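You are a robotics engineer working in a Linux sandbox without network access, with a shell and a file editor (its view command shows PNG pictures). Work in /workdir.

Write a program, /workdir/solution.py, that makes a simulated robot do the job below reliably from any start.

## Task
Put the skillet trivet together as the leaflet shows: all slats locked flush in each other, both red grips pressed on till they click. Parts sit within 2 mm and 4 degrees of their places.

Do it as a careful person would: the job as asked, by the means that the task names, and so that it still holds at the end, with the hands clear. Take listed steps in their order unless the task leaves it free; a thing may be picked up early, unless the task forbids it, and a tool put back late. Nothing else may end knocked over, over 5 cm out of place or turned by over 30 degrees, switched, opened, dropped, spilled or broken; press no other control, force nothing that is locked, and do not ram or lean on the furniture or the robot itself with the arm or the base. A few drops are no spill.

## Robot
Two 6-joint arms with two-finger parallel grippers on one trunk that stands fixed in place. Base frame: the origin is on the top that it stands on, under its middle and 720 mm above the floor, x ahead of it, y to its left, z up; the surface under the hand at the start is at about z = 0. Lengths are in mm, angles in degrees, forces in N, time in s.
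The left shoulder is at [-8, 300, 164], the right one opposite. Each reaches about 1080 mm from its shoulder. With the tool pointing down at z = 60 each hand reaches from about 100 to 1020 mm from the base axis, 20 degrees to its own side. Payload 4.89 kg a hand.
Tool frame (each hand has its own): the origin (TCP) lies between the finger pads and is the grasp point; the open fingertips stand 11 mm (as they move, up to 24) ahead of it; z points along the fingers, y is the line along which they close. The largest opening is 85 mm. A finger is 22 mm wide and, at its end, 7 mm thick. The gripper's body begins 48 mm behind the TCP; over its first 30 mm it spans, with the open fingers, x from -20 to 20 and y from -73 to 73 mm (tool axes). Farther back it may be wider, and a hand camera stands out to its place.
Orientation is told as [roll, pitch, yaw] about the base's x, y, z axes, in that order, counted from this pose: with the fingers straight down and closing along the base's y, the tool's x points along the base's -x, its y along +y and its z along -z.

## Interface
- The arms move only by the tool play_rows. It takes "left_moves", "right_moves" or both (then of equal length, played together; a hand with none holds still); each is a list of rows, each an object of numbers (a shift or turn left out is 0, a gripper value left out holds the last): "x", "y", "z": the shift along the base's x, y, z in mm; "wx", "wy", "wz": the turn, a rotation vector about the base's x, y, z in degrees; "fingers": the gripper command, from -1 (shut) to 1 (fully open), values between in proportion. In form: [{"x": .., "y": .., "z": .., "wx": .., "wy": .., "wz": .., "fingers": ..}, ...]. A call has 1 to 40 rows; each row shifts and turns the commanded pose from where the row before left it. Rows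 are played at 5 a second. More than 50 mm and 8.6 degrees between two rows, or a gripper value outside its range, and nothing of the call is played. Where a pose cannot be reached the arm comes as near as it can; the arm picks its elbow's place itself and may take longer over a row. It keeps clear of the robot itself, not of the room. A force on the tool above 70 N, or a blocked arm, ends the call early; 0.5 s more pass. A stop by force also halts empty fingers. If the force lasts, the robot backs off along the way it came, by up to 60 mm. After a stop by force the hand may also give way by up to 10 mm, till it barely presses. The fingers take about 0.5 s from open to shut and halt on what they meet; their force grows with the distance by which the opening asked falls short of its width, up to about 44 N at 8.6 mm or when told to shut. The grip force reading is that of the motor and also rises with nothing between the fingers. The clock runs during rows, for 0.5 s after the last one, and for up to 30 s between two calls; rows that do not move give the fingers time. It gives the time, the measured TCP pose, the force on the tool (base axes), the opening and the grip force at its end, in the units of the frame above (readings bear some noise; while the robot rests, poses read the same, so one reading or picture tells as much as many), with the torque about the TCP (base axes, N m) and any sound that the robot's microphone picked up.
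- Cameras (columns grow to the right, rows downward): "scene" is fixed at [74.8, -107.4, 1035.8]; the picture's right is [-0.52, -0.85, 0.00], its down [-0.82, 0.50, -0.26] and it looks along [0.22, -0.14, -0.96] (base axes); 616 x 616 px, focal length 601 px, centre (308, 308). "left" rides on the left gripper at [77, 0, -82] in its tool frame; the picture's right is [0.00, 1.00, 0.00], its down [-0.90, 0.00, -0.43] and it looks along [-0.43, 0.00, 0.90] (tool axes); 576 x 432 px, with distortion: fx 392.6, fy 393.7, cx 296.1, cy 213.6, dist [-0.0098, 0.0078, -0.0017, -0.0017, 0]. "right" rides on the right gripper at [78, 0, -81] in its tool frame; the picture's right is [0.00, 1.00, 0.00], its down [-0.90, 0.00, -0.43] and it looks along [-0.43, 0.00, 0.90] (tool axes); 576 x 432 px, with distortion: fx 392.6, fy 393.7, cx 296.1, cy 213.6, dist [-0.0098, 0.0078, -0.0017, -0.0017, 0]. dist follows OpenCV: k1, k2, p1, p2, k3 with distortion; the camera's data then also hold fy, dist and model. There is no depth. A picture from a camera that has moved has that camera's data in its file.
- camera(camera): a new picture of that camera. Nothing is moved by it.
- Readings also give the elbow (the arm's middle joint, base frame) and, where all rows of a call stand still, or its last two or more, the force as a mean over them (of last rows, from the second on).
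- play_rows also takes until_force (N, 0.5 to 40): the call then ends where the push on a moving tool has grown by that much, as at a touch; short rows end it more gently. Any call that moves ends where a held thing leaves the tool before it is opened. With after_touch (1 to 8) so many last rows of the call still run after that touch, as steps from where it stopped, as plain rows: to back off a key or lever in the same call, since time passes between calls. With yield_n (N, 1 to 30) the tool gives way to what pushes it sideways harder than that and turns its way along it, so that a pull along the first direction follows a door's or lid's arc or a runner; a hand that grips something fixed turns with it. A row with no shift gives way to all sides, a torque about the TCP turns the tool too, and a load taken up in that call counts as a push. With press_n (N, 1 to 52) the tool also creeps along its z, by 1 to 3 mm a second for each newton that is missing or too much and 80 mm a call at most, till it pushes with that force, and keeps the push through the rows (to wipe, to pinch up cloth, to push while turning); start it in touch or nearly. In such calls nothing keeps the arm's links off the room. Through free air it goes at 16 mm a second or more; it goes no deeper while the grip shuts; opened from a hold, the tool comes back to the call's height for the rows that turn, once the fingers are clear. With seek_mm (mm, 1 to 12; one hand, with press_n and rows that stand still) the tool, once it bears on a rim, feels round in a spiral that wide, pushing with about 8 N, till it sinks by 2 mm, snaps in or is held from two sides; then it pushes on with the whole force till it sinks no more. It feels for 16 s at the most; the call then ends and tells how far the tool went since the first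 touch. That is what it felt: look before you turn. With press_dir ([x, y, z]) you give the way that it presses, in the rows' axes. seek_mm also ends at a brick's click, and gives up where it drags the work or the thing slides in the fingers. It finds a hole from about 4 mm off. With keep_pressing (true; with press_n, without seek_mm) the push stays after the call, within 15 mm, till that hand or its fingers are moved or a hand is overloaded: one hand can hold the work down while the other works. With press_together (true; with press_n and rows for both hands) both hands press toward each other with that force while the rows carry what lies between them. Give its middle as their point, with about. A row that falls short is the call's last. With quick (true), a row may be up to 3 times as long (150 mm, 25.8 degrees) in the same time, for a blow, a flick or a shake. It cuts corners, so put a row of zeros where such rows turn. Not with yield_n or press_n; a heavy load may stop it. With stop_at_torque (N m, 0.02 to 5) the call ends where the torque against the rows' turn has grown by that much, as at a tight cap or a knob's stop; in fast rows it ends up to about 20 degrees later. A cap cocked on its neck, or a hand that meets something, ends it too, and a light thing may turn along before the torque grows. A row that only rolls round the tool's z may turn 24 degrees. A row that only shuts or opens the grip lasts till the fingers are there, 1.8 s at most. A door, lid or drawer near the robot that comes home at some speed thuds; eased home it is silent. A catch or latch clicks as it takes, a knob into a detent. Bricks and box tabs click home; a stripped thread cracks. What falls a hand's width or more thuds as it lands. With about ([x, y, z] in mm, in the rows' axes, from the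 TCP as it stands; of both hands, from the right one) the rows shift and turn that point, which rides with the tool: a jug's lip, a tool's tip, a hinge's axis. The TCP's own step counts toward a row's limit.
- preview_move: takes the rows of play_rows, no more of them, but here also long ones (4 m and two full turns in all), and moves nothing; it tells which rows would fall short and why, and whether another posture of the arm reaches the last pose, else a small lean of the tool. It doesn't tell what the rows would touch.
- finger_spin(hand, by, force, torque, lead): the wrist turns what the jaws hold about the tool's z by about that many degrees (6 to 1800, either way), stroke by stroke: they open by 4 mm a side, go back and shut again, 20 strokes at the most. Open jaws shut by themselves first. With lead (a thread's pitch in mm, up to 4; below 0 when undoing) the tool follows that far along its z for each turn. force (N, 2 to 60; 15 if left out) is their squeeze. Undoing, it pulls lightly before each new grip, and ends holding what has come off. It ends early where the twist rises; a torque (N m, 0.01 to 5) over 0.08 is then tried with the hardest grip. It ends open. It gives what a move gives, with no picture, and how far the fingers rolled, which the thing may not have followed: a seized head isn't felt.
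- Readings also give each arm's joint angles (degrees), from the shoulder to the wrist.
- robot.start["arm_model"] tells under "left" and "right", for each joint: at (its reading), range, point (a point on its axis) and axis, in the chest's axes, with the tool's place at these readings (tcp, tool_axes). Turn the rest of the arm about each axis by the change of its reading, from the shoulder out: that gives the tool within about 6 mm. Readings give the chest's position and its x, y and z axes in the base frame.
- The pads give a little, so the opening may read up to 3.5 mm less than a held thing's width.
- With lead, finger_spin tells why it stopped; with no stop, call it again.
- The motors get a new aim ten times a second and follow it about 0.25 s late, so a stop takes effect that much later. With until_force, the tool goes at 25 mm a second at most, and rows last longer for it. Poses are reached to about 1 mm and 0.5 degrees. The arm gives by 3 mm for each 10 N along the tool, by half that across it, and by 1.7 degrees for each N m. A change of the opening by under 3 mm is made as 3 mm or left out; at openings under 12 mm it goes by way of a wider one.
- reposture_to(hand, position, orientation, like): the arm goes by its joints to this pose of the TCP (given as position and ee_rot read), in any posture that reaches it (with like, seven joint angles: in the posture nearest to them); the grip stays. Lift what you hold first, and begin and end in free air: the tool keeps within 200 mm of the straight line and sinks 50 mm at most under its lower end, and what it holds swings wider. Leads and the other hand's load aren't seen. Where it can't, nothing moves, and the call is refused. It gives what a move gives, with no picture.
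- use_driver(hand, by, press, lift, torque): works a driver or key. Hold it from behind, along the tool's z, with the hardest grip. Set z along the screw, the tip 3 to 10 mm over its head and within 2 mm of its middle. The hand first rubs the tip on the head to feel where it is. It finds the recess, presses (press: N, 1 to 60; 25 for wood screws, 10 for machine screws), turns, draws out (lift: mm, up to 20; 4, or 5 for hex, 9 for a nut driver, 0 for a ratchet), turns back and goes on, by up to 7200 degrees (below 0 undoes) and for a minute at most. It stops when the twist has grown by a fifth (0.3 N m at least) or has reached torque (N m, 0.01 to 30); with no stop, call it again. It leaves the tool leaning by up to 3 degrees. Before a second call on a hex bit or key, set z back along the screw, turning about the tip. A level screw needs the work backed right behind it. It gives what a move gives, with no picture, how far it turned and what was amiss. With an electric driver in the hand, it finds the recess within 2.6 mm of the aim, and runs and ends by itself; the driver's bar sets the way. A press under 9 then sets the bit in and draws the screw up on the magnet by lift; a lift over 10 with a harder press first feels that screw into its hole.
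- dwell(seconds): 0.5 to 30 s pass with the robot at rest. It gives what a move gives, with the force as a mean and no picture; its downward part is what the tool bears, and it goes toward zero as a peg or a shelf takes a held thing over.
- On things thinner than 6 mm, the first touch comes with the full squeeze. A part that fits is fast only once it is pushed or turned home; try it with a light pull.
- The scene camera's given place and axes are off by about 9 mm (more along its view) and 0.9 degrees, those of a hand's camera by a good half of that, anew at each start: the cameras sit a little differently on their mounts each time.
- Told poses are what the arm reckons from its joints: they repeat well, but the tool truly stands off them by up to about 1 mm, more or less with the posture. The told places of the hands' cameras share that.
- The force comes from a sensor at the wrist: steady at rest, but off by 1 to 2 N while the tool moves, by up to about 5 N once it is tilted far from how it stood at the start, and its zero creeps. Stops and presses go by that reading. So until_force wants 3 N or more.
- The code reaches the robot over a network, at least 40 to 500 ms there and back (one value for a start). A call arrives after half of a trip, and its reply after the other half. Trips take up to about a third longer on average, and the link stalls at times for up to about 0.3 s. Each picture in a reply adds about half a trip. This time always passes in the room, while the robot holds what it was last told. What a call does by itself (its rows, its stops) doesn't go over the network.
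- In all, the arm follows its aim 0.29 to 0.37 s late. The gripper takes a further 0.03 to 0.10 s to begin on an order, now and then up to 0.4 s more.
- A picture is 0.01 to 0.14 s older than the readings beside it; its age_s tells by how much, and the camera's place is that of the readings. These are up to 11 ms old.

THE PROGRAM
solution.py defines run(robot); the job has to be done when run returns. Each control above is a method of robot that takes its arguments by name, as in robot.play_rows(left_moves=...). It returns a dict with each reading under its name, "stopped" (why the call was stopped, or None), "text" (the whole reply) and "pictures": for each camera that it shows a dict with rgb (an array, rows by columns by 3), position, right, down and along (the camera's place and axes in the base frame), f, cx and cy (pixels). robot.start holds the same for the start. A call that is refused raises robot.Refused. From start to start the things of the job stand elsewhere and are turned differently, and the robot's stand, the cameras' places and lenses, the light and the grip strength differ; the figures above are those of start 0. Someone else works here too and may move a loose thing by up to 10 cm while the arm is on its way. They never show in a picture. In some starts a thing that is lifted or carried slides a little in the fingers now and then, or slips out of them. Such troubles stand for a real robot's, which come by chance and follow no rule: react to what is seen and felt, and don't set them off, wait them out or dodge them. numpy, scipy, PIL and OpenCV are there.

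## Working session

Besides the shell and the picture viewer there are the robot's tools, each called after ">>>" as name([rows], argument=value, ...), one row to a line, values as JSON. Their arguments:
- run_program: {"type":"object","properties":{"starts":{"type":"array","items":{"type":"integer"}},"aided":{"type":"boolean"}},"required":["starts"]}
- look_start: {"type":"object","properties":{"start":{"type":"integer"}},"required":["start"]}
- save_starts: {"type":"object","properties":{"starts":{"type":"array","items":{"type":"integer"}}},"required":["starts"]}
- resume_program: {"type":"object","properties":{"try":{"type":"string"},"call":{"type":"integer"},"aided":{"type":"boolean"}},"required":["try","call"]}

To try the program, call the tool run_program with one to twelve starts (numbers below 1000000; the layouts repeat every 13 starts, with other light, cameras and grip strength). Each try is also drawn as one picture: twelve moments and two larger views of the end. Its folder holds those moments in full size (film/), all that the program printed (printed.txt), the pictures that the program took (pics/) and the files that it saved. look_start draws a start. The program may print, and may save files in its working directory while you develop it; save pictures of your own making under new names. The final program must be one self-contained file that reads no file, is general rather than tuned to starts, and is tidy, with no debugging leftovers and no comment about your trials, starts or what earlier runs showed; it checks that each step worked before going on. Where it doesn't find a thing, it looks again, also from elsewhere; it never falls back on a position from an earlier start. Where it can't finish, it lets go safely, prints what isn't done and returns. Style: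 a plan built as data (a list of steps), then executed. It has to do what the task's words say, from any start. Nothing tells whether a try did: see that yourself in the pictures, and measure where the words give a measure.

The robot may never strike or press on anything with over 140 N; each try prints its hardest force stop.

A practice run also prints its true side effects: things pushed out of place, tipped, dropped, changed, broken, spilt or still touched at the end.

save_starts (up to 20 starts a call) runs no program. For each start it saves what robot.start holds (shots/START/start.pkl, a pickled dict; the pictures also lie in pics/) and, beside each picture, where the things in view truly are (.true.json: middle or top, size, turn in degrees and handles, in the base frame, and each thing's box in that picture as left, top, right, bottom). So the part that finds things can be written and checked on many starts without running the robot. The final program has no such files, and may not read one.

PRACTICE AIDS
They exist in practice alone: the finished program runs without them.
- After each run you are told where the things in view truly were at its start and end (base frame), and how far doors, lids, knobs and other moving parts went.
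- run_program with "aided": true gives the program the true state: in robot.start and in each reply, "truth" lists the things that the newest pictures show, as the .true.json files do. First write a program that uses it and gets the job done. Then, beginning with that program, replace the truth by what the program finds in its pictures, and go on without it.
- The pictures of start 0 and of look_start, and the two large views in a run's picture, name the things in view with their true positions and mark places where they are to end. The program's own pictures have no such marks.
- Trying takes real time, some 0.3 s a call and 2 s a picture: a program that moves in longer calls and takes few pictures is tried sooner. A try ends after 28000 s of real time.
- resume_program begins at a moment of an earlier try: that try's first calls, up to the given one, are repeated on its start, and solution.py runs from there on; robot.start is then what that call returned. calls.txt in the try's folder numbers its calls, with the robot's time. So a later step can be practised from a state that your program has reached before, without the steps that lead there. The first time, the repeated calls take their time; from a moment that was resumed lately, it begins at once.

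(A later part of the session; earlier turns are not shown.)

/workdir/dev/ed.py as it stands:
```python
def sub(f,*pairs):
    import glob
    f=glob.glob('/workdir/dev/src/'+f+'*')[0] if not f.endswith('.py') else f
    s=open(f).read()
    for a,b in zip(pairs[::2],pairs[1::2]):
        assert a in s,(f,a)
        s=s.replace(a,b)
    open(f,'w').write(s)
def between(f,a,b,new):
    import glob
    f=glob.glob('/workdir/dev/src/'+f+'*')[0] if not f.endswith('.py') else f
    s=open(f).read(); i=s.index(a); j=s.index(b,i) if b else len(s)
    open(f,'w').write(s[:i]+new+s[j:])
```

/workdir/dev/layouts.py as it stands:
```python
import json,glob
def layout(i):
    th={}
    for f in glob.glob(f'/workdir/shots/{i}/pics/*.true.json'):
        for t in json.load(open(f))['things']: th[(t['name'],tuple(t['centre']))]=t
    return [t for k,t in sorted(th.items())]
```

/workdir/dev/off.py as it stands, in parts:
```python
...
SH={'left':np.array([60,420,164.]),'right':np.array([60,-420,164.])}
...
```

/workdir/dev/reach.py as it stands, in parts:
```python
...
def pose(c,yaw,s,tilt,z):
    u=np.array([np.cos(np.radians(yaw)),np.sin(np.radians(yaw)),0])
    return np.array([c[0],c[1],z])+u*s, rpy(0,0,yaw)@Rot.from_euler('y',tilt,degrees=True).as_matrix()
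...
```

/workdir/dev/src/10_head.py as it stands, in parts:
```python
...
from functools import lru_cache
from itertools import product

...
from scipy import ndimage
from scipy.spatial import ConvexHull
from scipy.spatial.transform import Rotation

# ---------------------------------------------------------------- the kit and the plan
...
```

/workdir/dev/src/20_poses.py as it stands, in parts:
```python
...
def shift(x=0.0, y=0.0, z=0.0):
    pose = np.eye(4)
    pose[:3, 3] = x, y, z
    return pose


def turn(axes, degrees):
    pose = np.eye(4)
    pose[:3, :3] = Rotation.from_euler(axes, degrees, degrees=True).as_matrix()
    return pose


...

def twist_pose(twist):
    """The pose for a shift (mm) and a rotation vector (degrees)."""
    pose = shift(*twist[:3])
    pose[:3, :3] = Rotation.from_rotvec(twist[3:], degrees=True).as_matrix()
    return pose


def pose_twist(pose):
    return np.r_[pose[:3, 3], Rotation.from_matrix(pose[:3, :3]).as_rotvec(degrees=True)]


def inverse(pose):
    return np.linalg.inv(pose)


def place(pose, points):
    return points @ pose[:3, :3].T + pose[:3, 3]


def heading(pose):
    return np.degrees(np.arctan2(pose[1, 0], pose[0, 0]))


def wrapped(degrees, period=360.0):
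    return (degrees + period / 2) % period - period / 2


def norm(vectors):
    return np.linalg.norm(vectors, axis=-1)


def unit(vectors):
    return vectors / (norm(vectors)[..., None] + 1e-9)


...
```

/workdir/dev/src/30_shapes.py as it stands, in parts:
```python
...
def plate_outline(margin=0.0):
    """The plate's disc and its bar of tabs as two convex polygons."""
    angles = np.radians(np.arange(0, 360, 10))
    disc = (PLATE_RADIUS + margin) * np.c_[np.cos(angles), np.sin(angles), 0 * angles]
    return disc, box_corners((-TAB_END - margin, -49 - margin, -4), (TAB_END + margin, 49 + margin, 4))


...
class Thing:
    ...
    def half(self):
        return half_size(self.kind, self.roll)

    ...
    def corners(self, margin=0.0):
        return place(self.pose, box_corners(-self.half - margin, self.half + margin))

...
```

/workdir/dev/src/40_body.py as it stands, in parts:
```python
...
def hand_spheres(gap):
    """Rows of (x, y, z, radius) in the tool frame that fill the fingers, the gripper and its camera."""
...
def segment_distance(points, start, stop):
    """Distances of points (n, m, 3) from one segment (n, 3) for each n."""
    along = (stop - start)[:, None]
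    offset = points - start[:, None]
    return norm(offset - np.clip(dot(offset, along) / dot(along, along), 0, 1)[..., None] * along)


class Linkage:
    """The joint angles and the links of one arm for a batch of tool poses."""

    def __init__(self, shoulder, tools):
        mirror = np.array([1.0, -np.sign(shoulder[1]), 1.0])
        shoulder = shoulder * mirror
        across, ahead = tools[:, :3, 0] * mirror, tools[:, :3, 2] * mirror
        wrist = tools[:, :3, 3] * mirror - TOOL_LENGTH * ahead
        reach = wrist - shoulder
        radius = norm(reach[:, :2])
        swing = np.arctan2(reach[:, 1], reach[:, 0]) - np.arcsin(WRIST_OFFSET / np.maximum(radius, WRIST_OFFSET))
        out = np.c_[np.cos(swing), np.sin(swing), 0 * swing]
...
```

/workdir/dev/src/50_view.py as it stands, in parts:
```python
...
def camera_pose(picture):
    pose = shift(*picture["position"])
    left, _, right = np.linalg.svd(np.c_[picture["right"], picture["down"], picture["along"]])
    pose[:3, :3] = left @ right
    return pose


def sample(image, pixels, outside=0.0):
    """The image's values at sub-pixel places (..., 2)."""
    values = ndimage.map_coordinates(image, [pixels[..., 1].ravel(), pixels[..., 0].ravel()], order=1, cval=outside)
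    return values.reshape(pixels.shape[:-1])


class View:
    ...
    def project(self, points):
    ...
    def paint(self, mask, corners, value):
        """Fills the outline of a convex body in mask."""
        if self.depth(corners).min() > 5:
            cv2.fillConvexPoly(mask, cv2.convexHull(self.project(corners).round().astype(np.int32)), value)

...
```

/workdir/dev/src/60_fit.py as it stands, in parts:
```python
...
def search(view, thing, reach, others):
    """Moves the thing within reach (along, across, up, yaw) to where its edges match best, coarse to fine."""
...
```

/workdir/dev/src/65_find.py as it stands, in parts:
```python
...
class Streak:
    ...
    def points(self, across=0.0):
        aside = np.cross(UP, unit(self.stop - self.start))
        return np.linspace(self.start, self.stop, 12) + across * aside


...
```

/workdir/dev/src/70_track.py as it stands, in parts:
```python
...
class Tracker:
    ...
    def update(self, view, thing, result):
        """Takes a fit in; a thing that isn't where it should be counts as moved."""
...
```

```bash
cd /workdir
python3 - <<'E'
exec(open('/workdir/dev/ed.py').read())
sub('20','''def twist_pose(twist):''','''def tool_poses(positions, angles):
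    """Tool poses (n, 4, 4) for positions and [roll, pitch, yaw] as the robot tells them."""
    poses = np.tile(np.eye(4), (len(positions), 1, 1))
    poses[:, :3, :3], poses[:, :3, 3] = Rotation.from_euler("xyz", angles, degrees=True).as_matrix(), positions
    return poses @ FINGERS_DOWN


def tool_angles(poses):
    return Rotation.from_matrix((poses @ FINGERS_DOWN)[..., :3, :3]).as_euler("xyz", degrees=True)


def twist_pose(twist):''',
'''def place(pose, points):
    return points @ pose[:3, :3].T + pose[:3, 3]''','''def place(pose, points):
    return points @ pose[:3, :3].T + pose[:3, 3]


def place_each(poses, points):
    """The points (m, 3) in each of the poses (n, 4, 4)."""
    return points @ poses[:, :3, :3].transpose(0, 2, 1) + poses[:, None, :3, 3]''')
E
cat > dev/src/72_room.py <<'E'
# ---------------------------------------------------------------- the free space

CELL = 10.0
ROOM_LOW = np.array([-400.0, -1100.0, 0.0])
ROOM_CELLS = (140, 220, 44)
TALLEST = 270.0         # taken for what may stand where no picture shows the table
CLUTTER = 30.0          # no part is higher, loose or seated
BASE_SWEEP = 300.0      # nothing tall stands this near to an arm's base
MAST = ((np.array([0.0, 0.0, 0.0]), np.array([0.0, 0.0, 40.0]), 62.0),
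        (np.array([0.0, 0.0, 60.0]), np.array([-153.0, 0.0, 740.0]), 35.0),
        (np.array([-153.0, 0.0, 740.0]), np.array([-178.0, 0.0, 920.0]), 60.0))
BEHIND_MAST = np.array([[-300.0, -150.0], [-300.0, 150.0]])


class Room:
    """The space that is known to be free: between the walls, and above what stands on the table."""

    def __init__(self, arms):
        self.voxels = ROOM_LOW + CELL * np.moveaxis(np.indices(ROOM_CELLS), 0, -1)
        self.ground = self.voxels[:, :, 0]
        self.height = np.full(ROOM_CELLS[:2], TALLEST)
        self.outline = BEHIND_MAST
        around = np.radians(np.arange(0, 360, 30))
        for arm in arms:
            self.height[norm(self.ground[..., :2] - arm.shoulder[:2]) < BASE_SWEEP] = CLUTTER
            centres, radii = arm.spheres()
            self.widen(centres[:, None, :2] + (radii[:, None, None] + 12) * np.c_[np.cos(around), np.sin(around)])
        self.measure()

    def widen(self, points):
        """Takes these points to lie within the walls, and with them all that lies between."""
        hull = ConvexHull(np.r_[self.outline, points.reshape(-1, 2)])
        self.outline, self.walls = hull.points[hull.vertices], hull.equations

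    @staticmethod
    def in_sight(view, mask, points):
        sight = unit(points - view.eye)
        return (sight[..., 2] < -0.6) & (sample(mask, view.project(points)) > 0.99)

    def see_table(self, view):
        table = cv2.erode(view.table, np.ones((21, 21), np.uint8))
        self.widen(self.ground[self.in_sight(view, table, self.ground)][:, :2])

    def carve(self, view, things):
        """Frees the space through which the view shows the table or one of the things."""
        known = np.zeros_like(view.table)
        for thing in things:
            for body in [place(thing.pose, outline) for outline in plate_outline(10)] if thing.kind == PLATE else [
                    thing.corners(10)]:
                view.paint(known, body, 1)
        free = cv2.morphologyEx(np.maximum(view.table, known), cv2.MORPH_CLOSE, np.ones((5, 5), np.uint8))
        free = cv2.morphologyEx(free * view.clear, cv2.MORPH_OPEN, np.ones((25, 25), np.uint8))
        levels = self.voxels[..., 2]
        doubtful = (levels < self.height[..., None]) & (norm(self.ground - view.eye) < 800)[..., None]
        doubtful[doubtful] = self.in_sight(view, free, self.voxels[doubtful])
        self.height = np.minimum(self.height, np.where(doubtful, levels, TALLEST).min(-1))
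        self.distances = None

    def measure(self):
        height = np.where(self.height > CLUTTER, self.height, -1)
        self.distances = CELL * (ndimage.distance_transform_edt(self.voxels[..., 2] > height[..., None]) - 0.5)

    def headroom(self, centres, radii):
        """The least gap between spheres (n, m, 3) and what stands on the table."""
        if self.distances is None:
            self.measure()
        cells = np.moveaxis((centres - ROOM_LOW) / CELL, -1, 0)
        return (ndimage.map_coordinates(self.distances, cells, order=1, mode="nearest") - radii).min(1)

    def elbow_room(self, centres, radii):
        """The least gap between spheres (n, m, 3) and the walls or the robot's mast."""
        gaps = [-(centres[..., :2] @ self.walls[:, :2].T + self.walls[:, 2]).max(-1)]
        gaps += [segment_distance(centres, start[None], stop[None]) - radius for start, stop, radius in MAST]
        return (np.min(gaps, axis=0) - radii).min(1)

    def bare(self, points):
        """Whether the table was seen at all of these points."""
        cells = np.rint((points[:, :2] - ROOM_LOW[:2]) / CELL).astype(int)
        return not self.height[tuple(np.clip(cells, 0, np.subtract(ROOM_CELLS[:2], 1)).T)].any()
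E
cat > dev/src/74_arm.py <<'E'
# ---------------------------------------------------------------- one arm

ROWS_PER_CALL = 40
ROW_TURN = 8.0          # degrees
FAST, CARRYING, SLOW = 45.0, 30.0, 3.0      # mm for each row
STILL = {"x": 0.0}


class Trouble(Exception):
    """Something went otherwise than planned."""


def solid_spheres(thing):
    """Rows of (x, y, z, radius) that fill a part."""
    along = np.linspace(9 - thing.half[0], thing.half[0] - 9, 2 + int(thing.half[0] / 9))
    return np.c_[place(thing.pose, np.c_[along, 0 * along, 0 * along]), 0 * along + thing.half[1:].max()]


class Arm:
    """One arm with its gripper and camera; readings is shared with the other arm."""

    def __init__(self, robot, hand, readings):
        self.robot, self.hand, self.readings = robot, hand, readings
        self.shoulder = np.add(readings["chest position"], readings["arm_model"][hand]["point"][0])
        self.mount = inverse(self.tool) @ camera_pose(readings["pictures"][hand])
        self.load = None        # the part in the fingers, in the tool frame
        self.snapped = False

    @property
    def tool(self):
        return tool_poses([self.readings[self.hand + "_position"]], [self.readings[self.hand + "_ee_rot"]])[0]

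    @property
    def gap(self):
        return round(float(np.clip(self.readings[self.hand + "_finger_gap"], 0, FULLY_OPEN)))

    def links(self, tools):
        return Linkage(self.shoulder, np.reshape(tools, (-1, 4, 4)))

    def spheres(self, tools=None):
        """Centres and radii that fill the whole arm at these tool poses, or as it stands."""
        tools = self.tool[None] if tools is None else tools
        centres, radii = self.links(tools).spheres()
        hand = hand_spheres(self.gap) if self.load is None else np.r_[hand_spheres(self.gap), solid_spheres(self.load)]
        centres = np.concatenate([centres, place_each(tools, hand[:, :3])], 1)
        return centres.reshape(-1, 3), np.tile(np.r_[radii, hand[:, 3]], len(tools))

    def blend(self, start, goal, step=FAST):
        """Tool poses from start to goal, swung round the arm's base and turned the way that the wrist can turn."""
        ends = np.array([start, goal])
        offsets = ends[:, :3, 3] - self.shoulder
        first, last = np.c_[np.degrees(np.arctan2(offsets[:, 1], offsets[:, 0])), norm(offsets[:, :2]), offsets[:, 2],
                            tool_angles(ends)]
        swing, *_, spin = -np.sign(self.shoulder[1]) * np.diff(self.links(ends).angles, axis=0)[0]
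        change = last - first
        change[[0, 5]] = (swing, swing - spin) + wrapped(change[[0, 5]] - (swing, swing - spin))
        length = norm(np.array([np.radians(change[0]) * max(first[1], last[1]), change[1], change[2]]))
        count = int(np.ceil(max(length / step, np.abs(change[3:]).sum() / ROW_TURN, 1)))
        stances = np.linspace(first, first + change, count + 1)
        bearing, radius, height = np.radians(stances[:, 0]), stances[:, 1], stances[:, 2]
        return tool_poses(self.shoulder + np.c_[radius * np.cos(bearing), radius * np.sin(bearing), height],
                          stances[:, 3:])

    def rows_to(self, goal, step):
        poses = self.blend(self.tool, goal, step)
        turns = Rotation.from_matrix(poses[1:, :3, :3] @ poses[:-1, :3, :3].transpose(0, 2, 1)).as_rotvec(degrees=True)
        return [dict(zip(("x", "y", "z", "wx", "wy", "wz"), map(float, row)))
                for row in np.c_[np.diff(poses[:, :3, 3], axis=0), turns]]

    def play(self, rows, **options):
        """Plays the rows, and tells whether they ended at the touch that was asked for."""
        for first in range(0, len(rows), ROWS_PER_CALL):
            reply = self.robot.play_rows(**{self.hand + "_moves": rows[first:first + ROWS_PER_CALL]}, **options)
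            self.readings.update(reply)
            self.snapped |= any(line.startswith("heard") and ("snap" in line or "click" in line)
                                for line in reply["text"].splitlines())
            if self.load is not None and self.gap < 2 * self.load.half[1] - 4:
                raise Trouble(f"the {self.load.kind.name} slipped out of the {self.hand} hand")
            if reply["stopped"] and "as was asked" not in reply["stopped"]:
                raise Trouble(reply["stopped"])
            if reply["stopped"]:
                return True
        return False

    def move(self, goal, step=None):
        self.play(self.rows_to(goal, step or (FAST if self.load is None else CARRYING)) + [STILL])

    def reaches(self, goal):
        """Whether the robot itself would go to goal the way that move does."""
        rows = self.rows_to(goal, FAST)[:ROWS_PER_CALL]
        return "fall short" not in self.robot.preview_move(**{self.hand + "_moves": rows})["text"]

    def settle(self, goal, within=0.4):
        """Corrects the tool till no point of a slat in it would be farther than that from its aim."""
        for _ in range(4):
            error = pose_twist(inverse(goal) @ self.tool)
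            if norm(error[:3]) + 0.7 * norm(error[3:]) < within:
                break
            self.move(goal, CARRYING)

    def lower(self, height, force, step=SLOW):
        """Goes straight down to that TCP height, and tells whether a touch ended it."""
        depth = self.tool[2, 3] - height
        count = int(np.ceil(max(abs(depth) / step, 1)))
        return self.play([{"z": -float(depth) / count}] * count, until_force=force)

    def rise(self, height):
        """Goes straight up to that TCP height."""
        for _ in range(2):
            if height - self.tool[2, 3] > 2:
                self.move(shift(z=height - self.tool[2, 3]) @ self.tool, CARRYING)

    def grip(self, gap):
        if abs(gap - self.gap) > 1.5:
            self.play([{"fingers": 2 * gap / FULLY_OPEN - 1}, STILL, STILL])

    def picture(self):
        return self.robot.camera(camera=self.hand)["pictures"][self.hand]
E
cat > dev/src/76_planner.py <<'E'
# ---------------------------------------------------------------- ways through the free space

TIPS = 10               # so many of the hand's spheres may dip in between the parts
SAFE_HEIGHT = 340.0     # of the TCP, above all that stands on the table
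BASE_LINKS = ("foot", "column")
TRUNK_LINKS = ("column", "shoulder", "upper")
WRIST_LINKS = ("wrist 1", "wrist 2", "wrist 3")
MOVING_LINKS = ("shoulder", "upper", "elbow", "forearm") + WRIST_LINKS


def effort(arm, starts, goals):
    """About how many rows it takes from each start to each goal."""
    starts, goals = np.reshape(starts, (-1, 4, 4)), np.reshape(goals, (-1, 4, 4))
    turns = np.abs(arm.links(starts).angles[:, None] - arm.links(goals).angles)[..., [0, 4, 5]].max(-1)
    return np.hypot(norm(starts[:, None, :3, 3] - goals[:, :3, 3]) / FAST, turns / ROW_TURN)


class Planner:
    """Moves either arm clear of the room, of itself and of the other arm."""

    def __init__(self, arms, room):
        self.arms, self.room = arms, room
        self.random = np.random.default_rng(0)

    def other(self, arm):
        return self.arms[1 - self.arms.index(arm)]

    def clearance(self, arm, tools, gap, load=None, dipping=False):
        """By how many mm each tool pose keeps its margins; the other arm counts with its base alone."""
        links = arm.links(tools)
        own = hand_spheres(gap)
        spheres = own if load is None else np.r_[own, solid_spheres(load)]
        hand, radii = place_each(tools, spheres[:, :3]), spheres[:, 3]
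        gripper, rest = slice(len(own) - 2), slice(len(own) - 2, None)
        above = hand[..., 2] - radii - CLUTTER
        wrists, moving = links.spheres(WRIST_LINKS), links.spheres(MOVING_LINKS)
        other = self.other(arm).links(self.other(arm).tool)
        return np.min([
            links.slack,
            (above[:, TIPS:len(own)] if dipping else above).min(1) - 2,
            links.clearance(hand[:, gripper], radii[gripper], TRUNK_LINKS) - 27,
            links.clearance(hand[:, rest], radii[rest], TRUNK_LINKS + ("forearm",)) - 8,
            links.clearance(hand, radii, ["foot"]) - 12,
            links.clearance(*wrists, TRUNK_LINKS) - 15,
            other.clearance(hand, radii, BASE_LINKS) - 40, other.clearance(*moving, BASE_LINKS) - 40,
            self.room.headroom(hand, radii) - 4, self.room.headroom(*wrists) - 15,
            self.room.elbow_room(hand, radii) - 10, self.room.elbow_room(*moving) - 10], axis=0)

    @staticmethod
    def apart(arm, tools, centres, radii):
        """By how many mm the arm at each tool pose keeps its margin to the given spheres of the other arm."""
        hand = hand_spheres(arm.gap)[TIPS - 2:]
        hand = hand if arm.load is None else np.r_[hand, solid_spheres(arm.load)]
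        gaps = cdist(place_each(tools, hand[:, :3]).reshape(-1, 3), centres) - radii
        gaps = (gaps.min(1).reshape(len(tools), -1) - hand[:, 3]).min(1)
        return np.minimum(gaps, arm.links(tools).clearance(centres[None], radii)) - 45

    def stopovers(self, arm, start, goal, count=70):
        """Poses by way of which the arm might get round what lies between start and goal."""
        ends = np.array([start, goal])
        picks = ends[self.random.integers(2, size=count)]
        low = ends[:, 2, 3].min()
        positions = picks[:, :3, 3] + self.random.normal(size=(count, 3)) * self.random.uniform(20, 220, (count, 1))
        positions[:, 2] = self.random.choice([low + 10, low + 10, low + 80, SAFE_HEIGHT], count)
        angles = tool_angles(picks)
        angles[:, 2] += self.random.normal(0, 45, count)
        if arm.load is None:
            angles[:, :2] *= self.random.uniform(size=(count, 1))
        lifted = [shift(z=height - end[2, 3]) @ end for end in ends
                  for height in (ends[:, 2, 3].max(), low + 90, SAFE_HEIGHT) if height > end[2, 3]]
        return np.r_[np.reshape(lifted, (-1, 4, 4)), tool_poses(positions, angles)]

    def route(self, arm, goal, round_other):
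        """Stops from where the arm stands to goal with a free way between each two, or None."""
        start, rival = arm.tool, self.other(arm).spheres()

        def margins(tools):
            margin = self.clearance(arm, tools, arm.gap, arm.load)
            return np.minimum(margin, self.apart(arm, tools, *rival)) if round_other else margin

        def free(a, b):
            poses = arm.blend(a, b, 25.0)
            margin, away = margins(poses), norm(poses[:, :3, 3] - start[:3, 3])
            return (margin > np.minimum(-2, np.where(away < 120, margin_here - 2, 0))).all()

        margin_here = margins(start[None])[0]
        if free(start, goal):
            return [start, goal]
        stops = self.stopovers(arm, start, goal)
        stops = stops[margins(stops) > 0]
        if not len(stops):
            return None
        climb = (stops[:, 2, 3] - min(start[2, 3], goal[2, 3])) / (60 if arm.load is None else 15)
        cost = ((effort(arm, start, stops)[0] + climb)[:, None] + (effort(arm, stops, goal)[:, 0] + climb)
                + effort(arm, stops, stops) + 4 * (1 - np.eye(len(stops))))
        leaves = lru_cache(None)(lambda k: free(start, stops[k]))
        arrives = lru_cache(None)(lambda k: free(stops[k], goal))
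        pairs = (pair for pair in zip(*np.unravel_index(cost.argsort(None), cost.shape))
                 if leaves(pair[0]) and arrives(pair[1]))
        for a, b in islice(pairs, 150):
            if a == b or free(stops[a], stops[b]):
                return [start, stops[a], goal] if a == b else [start, stops[a], stops[b], goal]
        return None

    @staticmethod
    def follow(arm, stops):
        for stop in stops[1:]:
            if not arm.reaches(stop):
                raise Trouble(f"the {arm.hand} arm can't go the planned way")
            arm.move(stop)

    def make_way(self, arm, centres, radii):
        """Parks the arm high up, clear of the given spheres; tells whether it could."""
        bearing, radius, twist = np.array(list(product(range(-130, 131, 10), range(300, 701, 80), (-60, 0, 60)))).T
        offset = arm.tool[:2, 3] - arm.shoulder[:2]
        yaw = tool_angles(arm.tool)[2] + bearing - np.degrees(np.arctan2(offset[1], offset[0])) + twist
        rests = tool_poses(np.c_[arm.shoulder[0] + radius * np.cos(np.radians(bearing)),
                                 arm.shoulder[1] + radius * np.sin(np.radians(bearing)), 0 * yaw + SAFE_HEIGHT + 40],
                           np.c_[0 * yaw, 0 * yaw, yaw])
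        rests = rests[self.clearance(arm, rests, arm.gap, arm.load) > 0]
        gaps = self.apart(arm, rests, centres, radii)
        cost = effort(arm, arm.tool, rests)[0] - np.minimum(gaps, 150) / 15
        for rest in rests[gaps > 0][cost[gaps > 0].argsort()][:4]:
            stops = self.route(arm, rest, round_other=True)
            if stops:
                self.follow(arm, stops)
                return True
        return False

    def travel(self, arm, goal, then=()):
        """Takes the arm to goal; the other arm makes way for that and for the poses that come then."""
        other = self.other(arm)
        stops = self.route(arm, goal, round_other=False)
        if stops is None:
            raise Trouble(f"there is no free way for the {arm.hand} arm")
        swept = np.concatenate([arm.blend(a, b) for a, b in zip(stops, stops[1:] + list(then)[:1] or stops)]
                               + [np.reshape(then, (-1, 4, 4))])
        if self.apart(arm, swept[1:], *other.spheres()).min() < 0 and not self.make_way(other, *arm.spheres(swept)):
            target = np.reshape([goal, *then], (-1, 4, 4))
            if self.apart(arm, target, *other.spheres()).min() < 0:
                self.make_way(other, *arm.spheres(target))
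            stops = self.route(arm, goal, round_other=True)
            if stops is None or self.apart(arm, target, *other.spheres()).min() < 0:
                raise Trouble(f"the {other.hand} arm can't make way")
        self.follow(arm, stops)
E
python3 - <<'E'
exec(open('/workdir/dev/ed.py').read())
sub('10','from itertools import product','from itertools import islice, product','from scipy.spatial import ConvexHull\n','from scipy.spatial import ConvexHull\nfrom scipy.spatial.distance import cdist\n')
sub('76','zip(stops, stops[1:] + list(then)[:1] or stops)]','zip(stops, stops[1:])]')
E
export OMP_NUM_THREADS=1 OPENBLAS_NUM_THREADS=1; python3 - <<'E'
exec(open('dev/off.py').read())
import re
D=pickle.load(open('runs/005_start0/probe.pkl','rb'))
for gap,p,R,t in D:
    T=np.eye(4); T[:3,:3]=R; T[:3,3]=p
    L=Linkage(SH['right'],T[None])
    if L.angles[0,2]>157.5: continue
    o=[]
    for g in (int(gap),85):
        s=hand_spheres(g); c=place_each(T[None],s[:,:3]); r=s[:,3]
        o+= [L.clearance(c[:,:-2],r[:-2],TRUNK_LINKS)[0],L.clearance(c[:,:-2],r[:-2],['foot'])[0]]
    print(gap,p.round(),L.angles[0].round().astype(int),np.array(o).round(),'cam',L.clearance(c[:,-2:],r[-2:],TRUNK_LINKS).round(),'wr',L.clearance(*L.spheres(WRIST_LINKS),TRUNK_LINKS).round(),re.search(r'row \d+: (.*?);',t)[1][-16:])
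E
```

```text
85 [ 269. -454.  100.] [-48 -47 154 106  90  89] [30. 99. 30. 99.] cam [83.] wr [69.] the robot's body
85 [ 216. -308.  200.] [  -9  -56  140   84   90 -103] [ 29. 132.  29. 132.] cam [107.] wr [152.] the robot's body
85 [ 192. -354.  330.] [-38 -61 120  59  90 -70] [ 92. 234.  92. 234.] cam [159.] wr [241.] the robot's body
85 [ 254. -454.  100.] [ -53  -53  154  101   90 -147] [37. 74. 37. 74.] cam [106.] wr [63.] the robot's body
85 [ 263. -450.  200.] [ -49  -52  140   87   90 -156] [ 69. 139.  69. 139.] cam [167.] wr [154.] the robot's body
85 [ 247. -424.  330.] [ -47  -52  120   68   90 -116] [117. 233. 117. 233.] cam [207.] wr [239.] the robot's body
85 [ 265. -380.  100.] [-29 -48 154 105  90  31] [54. 85. 54. 85.] cam [7.] wr [68.] the robot's body
85 [ 269. -434.  200.] [-44 -51 139  88  90  98] [ 47. 150.  47. 150.] cam [131.] wr [154.] the robot's body
85 [ 202. -361.  330.] [-38 -59 120  61  90 -89] [ 96. 228.  96. 228.] cam [166.] wr [240.] the robot's body
85 [ 212. -297.  100.] [  -4  -54  155  101   90 -153] [40. 75. 40. 75.] cam [107.] wr [62.] the robot's body
85 [ 237. -346.  200.] [-22 -56 140  84  90 -77] [ 29. 142.  29. 142.] cam [81.] wr [152.] the robot's body
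85 [ 235. -391.  330.] [-40 -54 120  66  90 -96] [110. 233. 110. 233.] cam [185.] wr [239.] the robot's body
85 [ 253. -401.  100.] [-38 -54 155 100  90 -46] [ 25. 117.  25. 117.] cam [-2.] wr [62.] the robot's body
85 [ 198. -325.  200.] [-19 -64 140  77  90 -15] [ 24. 122.  24. 122.] cam [41.] wr [138.] the robot's body
85 [ 238. -395.  330.] [ -40  -53  120   67   90 -170] [127. 232. 127. 232.] cam [236.] wr [239.] the robot's body
85 [ 265. -395.  100.] [-34 -49 154 105  90 -62] [ 30. 113.  30. 113.] cam [31.] wr [66.] the robot's body
85 [ 195. -327.  200.] [-20 -65 140  76  90  12] [ 19. 111.  19. 111.] cam [40.] wr [136.] the robot's body
85 [ 206. -363.  330.] [-37 -59 120  62  90  44] [101. 220. 101. 220.] cam [157.] wr [240.] the robot's body
85 [ 253. -444.   20.] [-66 -10 152 105  82  10] [72. 56. 72. 56.] cam [6.] wr [81.] the robot's body
85 [ 276. -389.   20.] [-64 -11 156 104  72  19] [47. 62. 47. 62.] cam [-3.] wr [58.] the robot's body
85 [ 180. -388.   20.] [-32  -5 151 102 100 -10] [42. 17. 42. 17.] cam [5.] wr [87.] the robot's body
85 [ 237. -335.   20.] [-21 -17 155 114  88   4] [81. 72. 81. 72.] cam [11.] wr [67.] the robot's body
85 [ 218. -342.   20.] [ -40  -15  156  103   84 -172] [46. 34. 46. 34.] cam [111.] wr [62.] the robot's body
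85 [ 184. -324.   20.] [ 47   0 157 129 131 -51] [42. 24. 42. 24.] cam [71.] wr [48.] the robot's body
85 [ 235. -432.   20.] [ -59  -21  157  108   88 -176] [55. 45. 55. 45.] cam [120.] wr [55.] at the shoulder)
85 [ 222. -357.   20.] [-27 -13 153 108  91  -1] [76. 56. 76. 56.] cam [7.] wr [78.] the robot's body
85 [ 162. -434.   20.] [-51 -13 156 105 105 -18] [34.  7. 34.  7.] cam [-13.] wr [61.] the robot's body
25 [ 258. -444.  100.] [ -49  -52  154  102   90 -159] [49. 96. 49. 80.] cam [113.] wr [63.] the robot's body
25 [ 232. -385.  200.] [-38 -61 140  80  90  -2] [ 44. 130.  47. 124.] cam [43.] wr [144.] the robot's body
25 [ 168. -333.  330.] [-37 -65 119  54  90 -34] [ 83. 213.  92. 219.] cam [144.] wr [235.] rom this posture
25 [ 227. -311.  100.] [ -9 -52 154 102  90  60] [25. 95. 23. 76.] cam [30.] wr [64.] the robot's body
25 [ 227. -374.  200.] [ -35  -62  140   79   90 -150] [ 33. 127.  21. 116.] cam [129.] wr [142.] the robot's body
25 [ 166. -332.  330.] [-36 -65 119  54  90  10] [ 84. 213.  96. 214.] cam [134.] wr [235.] rom this posture
25 [ 230. -320.  100.] [ -12  -53  154  101   90 -126] [24. 91. 22. 72.] cam [94.] wr [63.] the robot's body
25 [ 199. -312.  200.] [-12 -61 140  80  90 -62] [ 28. 135.  12. 142.] cam [57.] wr [144.] the robot's body
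25 [ 191. -352.  330.] [ -37  -61  120   59   90 -165] [ 91. 217. 101. 217.] cam [204.] wr [241.] the robot's body
25 [ 249. -338.  100.] [-17 -49 154 105  90  91] [ 26. 107.  23.  96.] cam [78.] wr [66.] the robot's body
25 [ 266. -426.  200.] [ -42  -52  140   88   90 -107] [ 63. 153.  45. 140.] cam [127.] wr [154.] the robot's body
25 [ 174. -339.  330.] [-38 -64 120  55  90  -6] [ 86. 213.  99. 215.] cam [134.] wr [237.] rom this posture
25 [ 255. -363.  100.] [-25 -51 154 103  90  67] [26. 98. 24. 80.] cam [42.] wr [65.] the robot's body
25 [ 266. -440.  200.] [-46 -52 140  88  90 -53] [ 69. 159.  54. 165.] cam [79.] wr [154.] the robot's body
25 [ 226. -364.  330.] [ -31  -54  120   66   90 -176] [115. 229. 125. 230.] cam [232.] wr [239.] at the shoulder)
25 [ 245. -355.  100.] [ -24  -54  155  101   90 -167] [47. 96. 47. 82.] cam [111.] wr [62.] the robot's body
25 [ 265. -422.  200.] [-41 -52 140  87  90  13] [ 82. 152.  77. 143.] cam [60.] wr [154.] the robot's body
25 [ 247. -421.  330.] [-46 -52 120  68  90 -98] [121. 236. 116. 236.] cam [193.] wr [239.] the robot's body
25 [ 151. -360.   20.] [ 15  -8 155 110 114 151] [38.  7. 40. 14.] cam [128.] wr [65.] the robot's body
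25 [ 199. -369.   20.] [-22 -15 154 109  98 -14] [69. 46. 69. 45.] cam [2.] wr [68.] the robot's body
25 [ 170. -431.   20.] [-47 -15 156 106 104 -19] [41. 10. 43. 17.] cam [-11.] wr [59.] the robot's body
25 [ 247. -416.   20.] [-49 -14 153 110  88   4] [78. 78. 78. 63.] cam [8.] wr [75.] the robot's body
25 [ 179. -321.   20.] [ -3 -14 154 109  97 -11] [73. 53. 72. 48.] cam [5.] wr [72.] the robot's body
```

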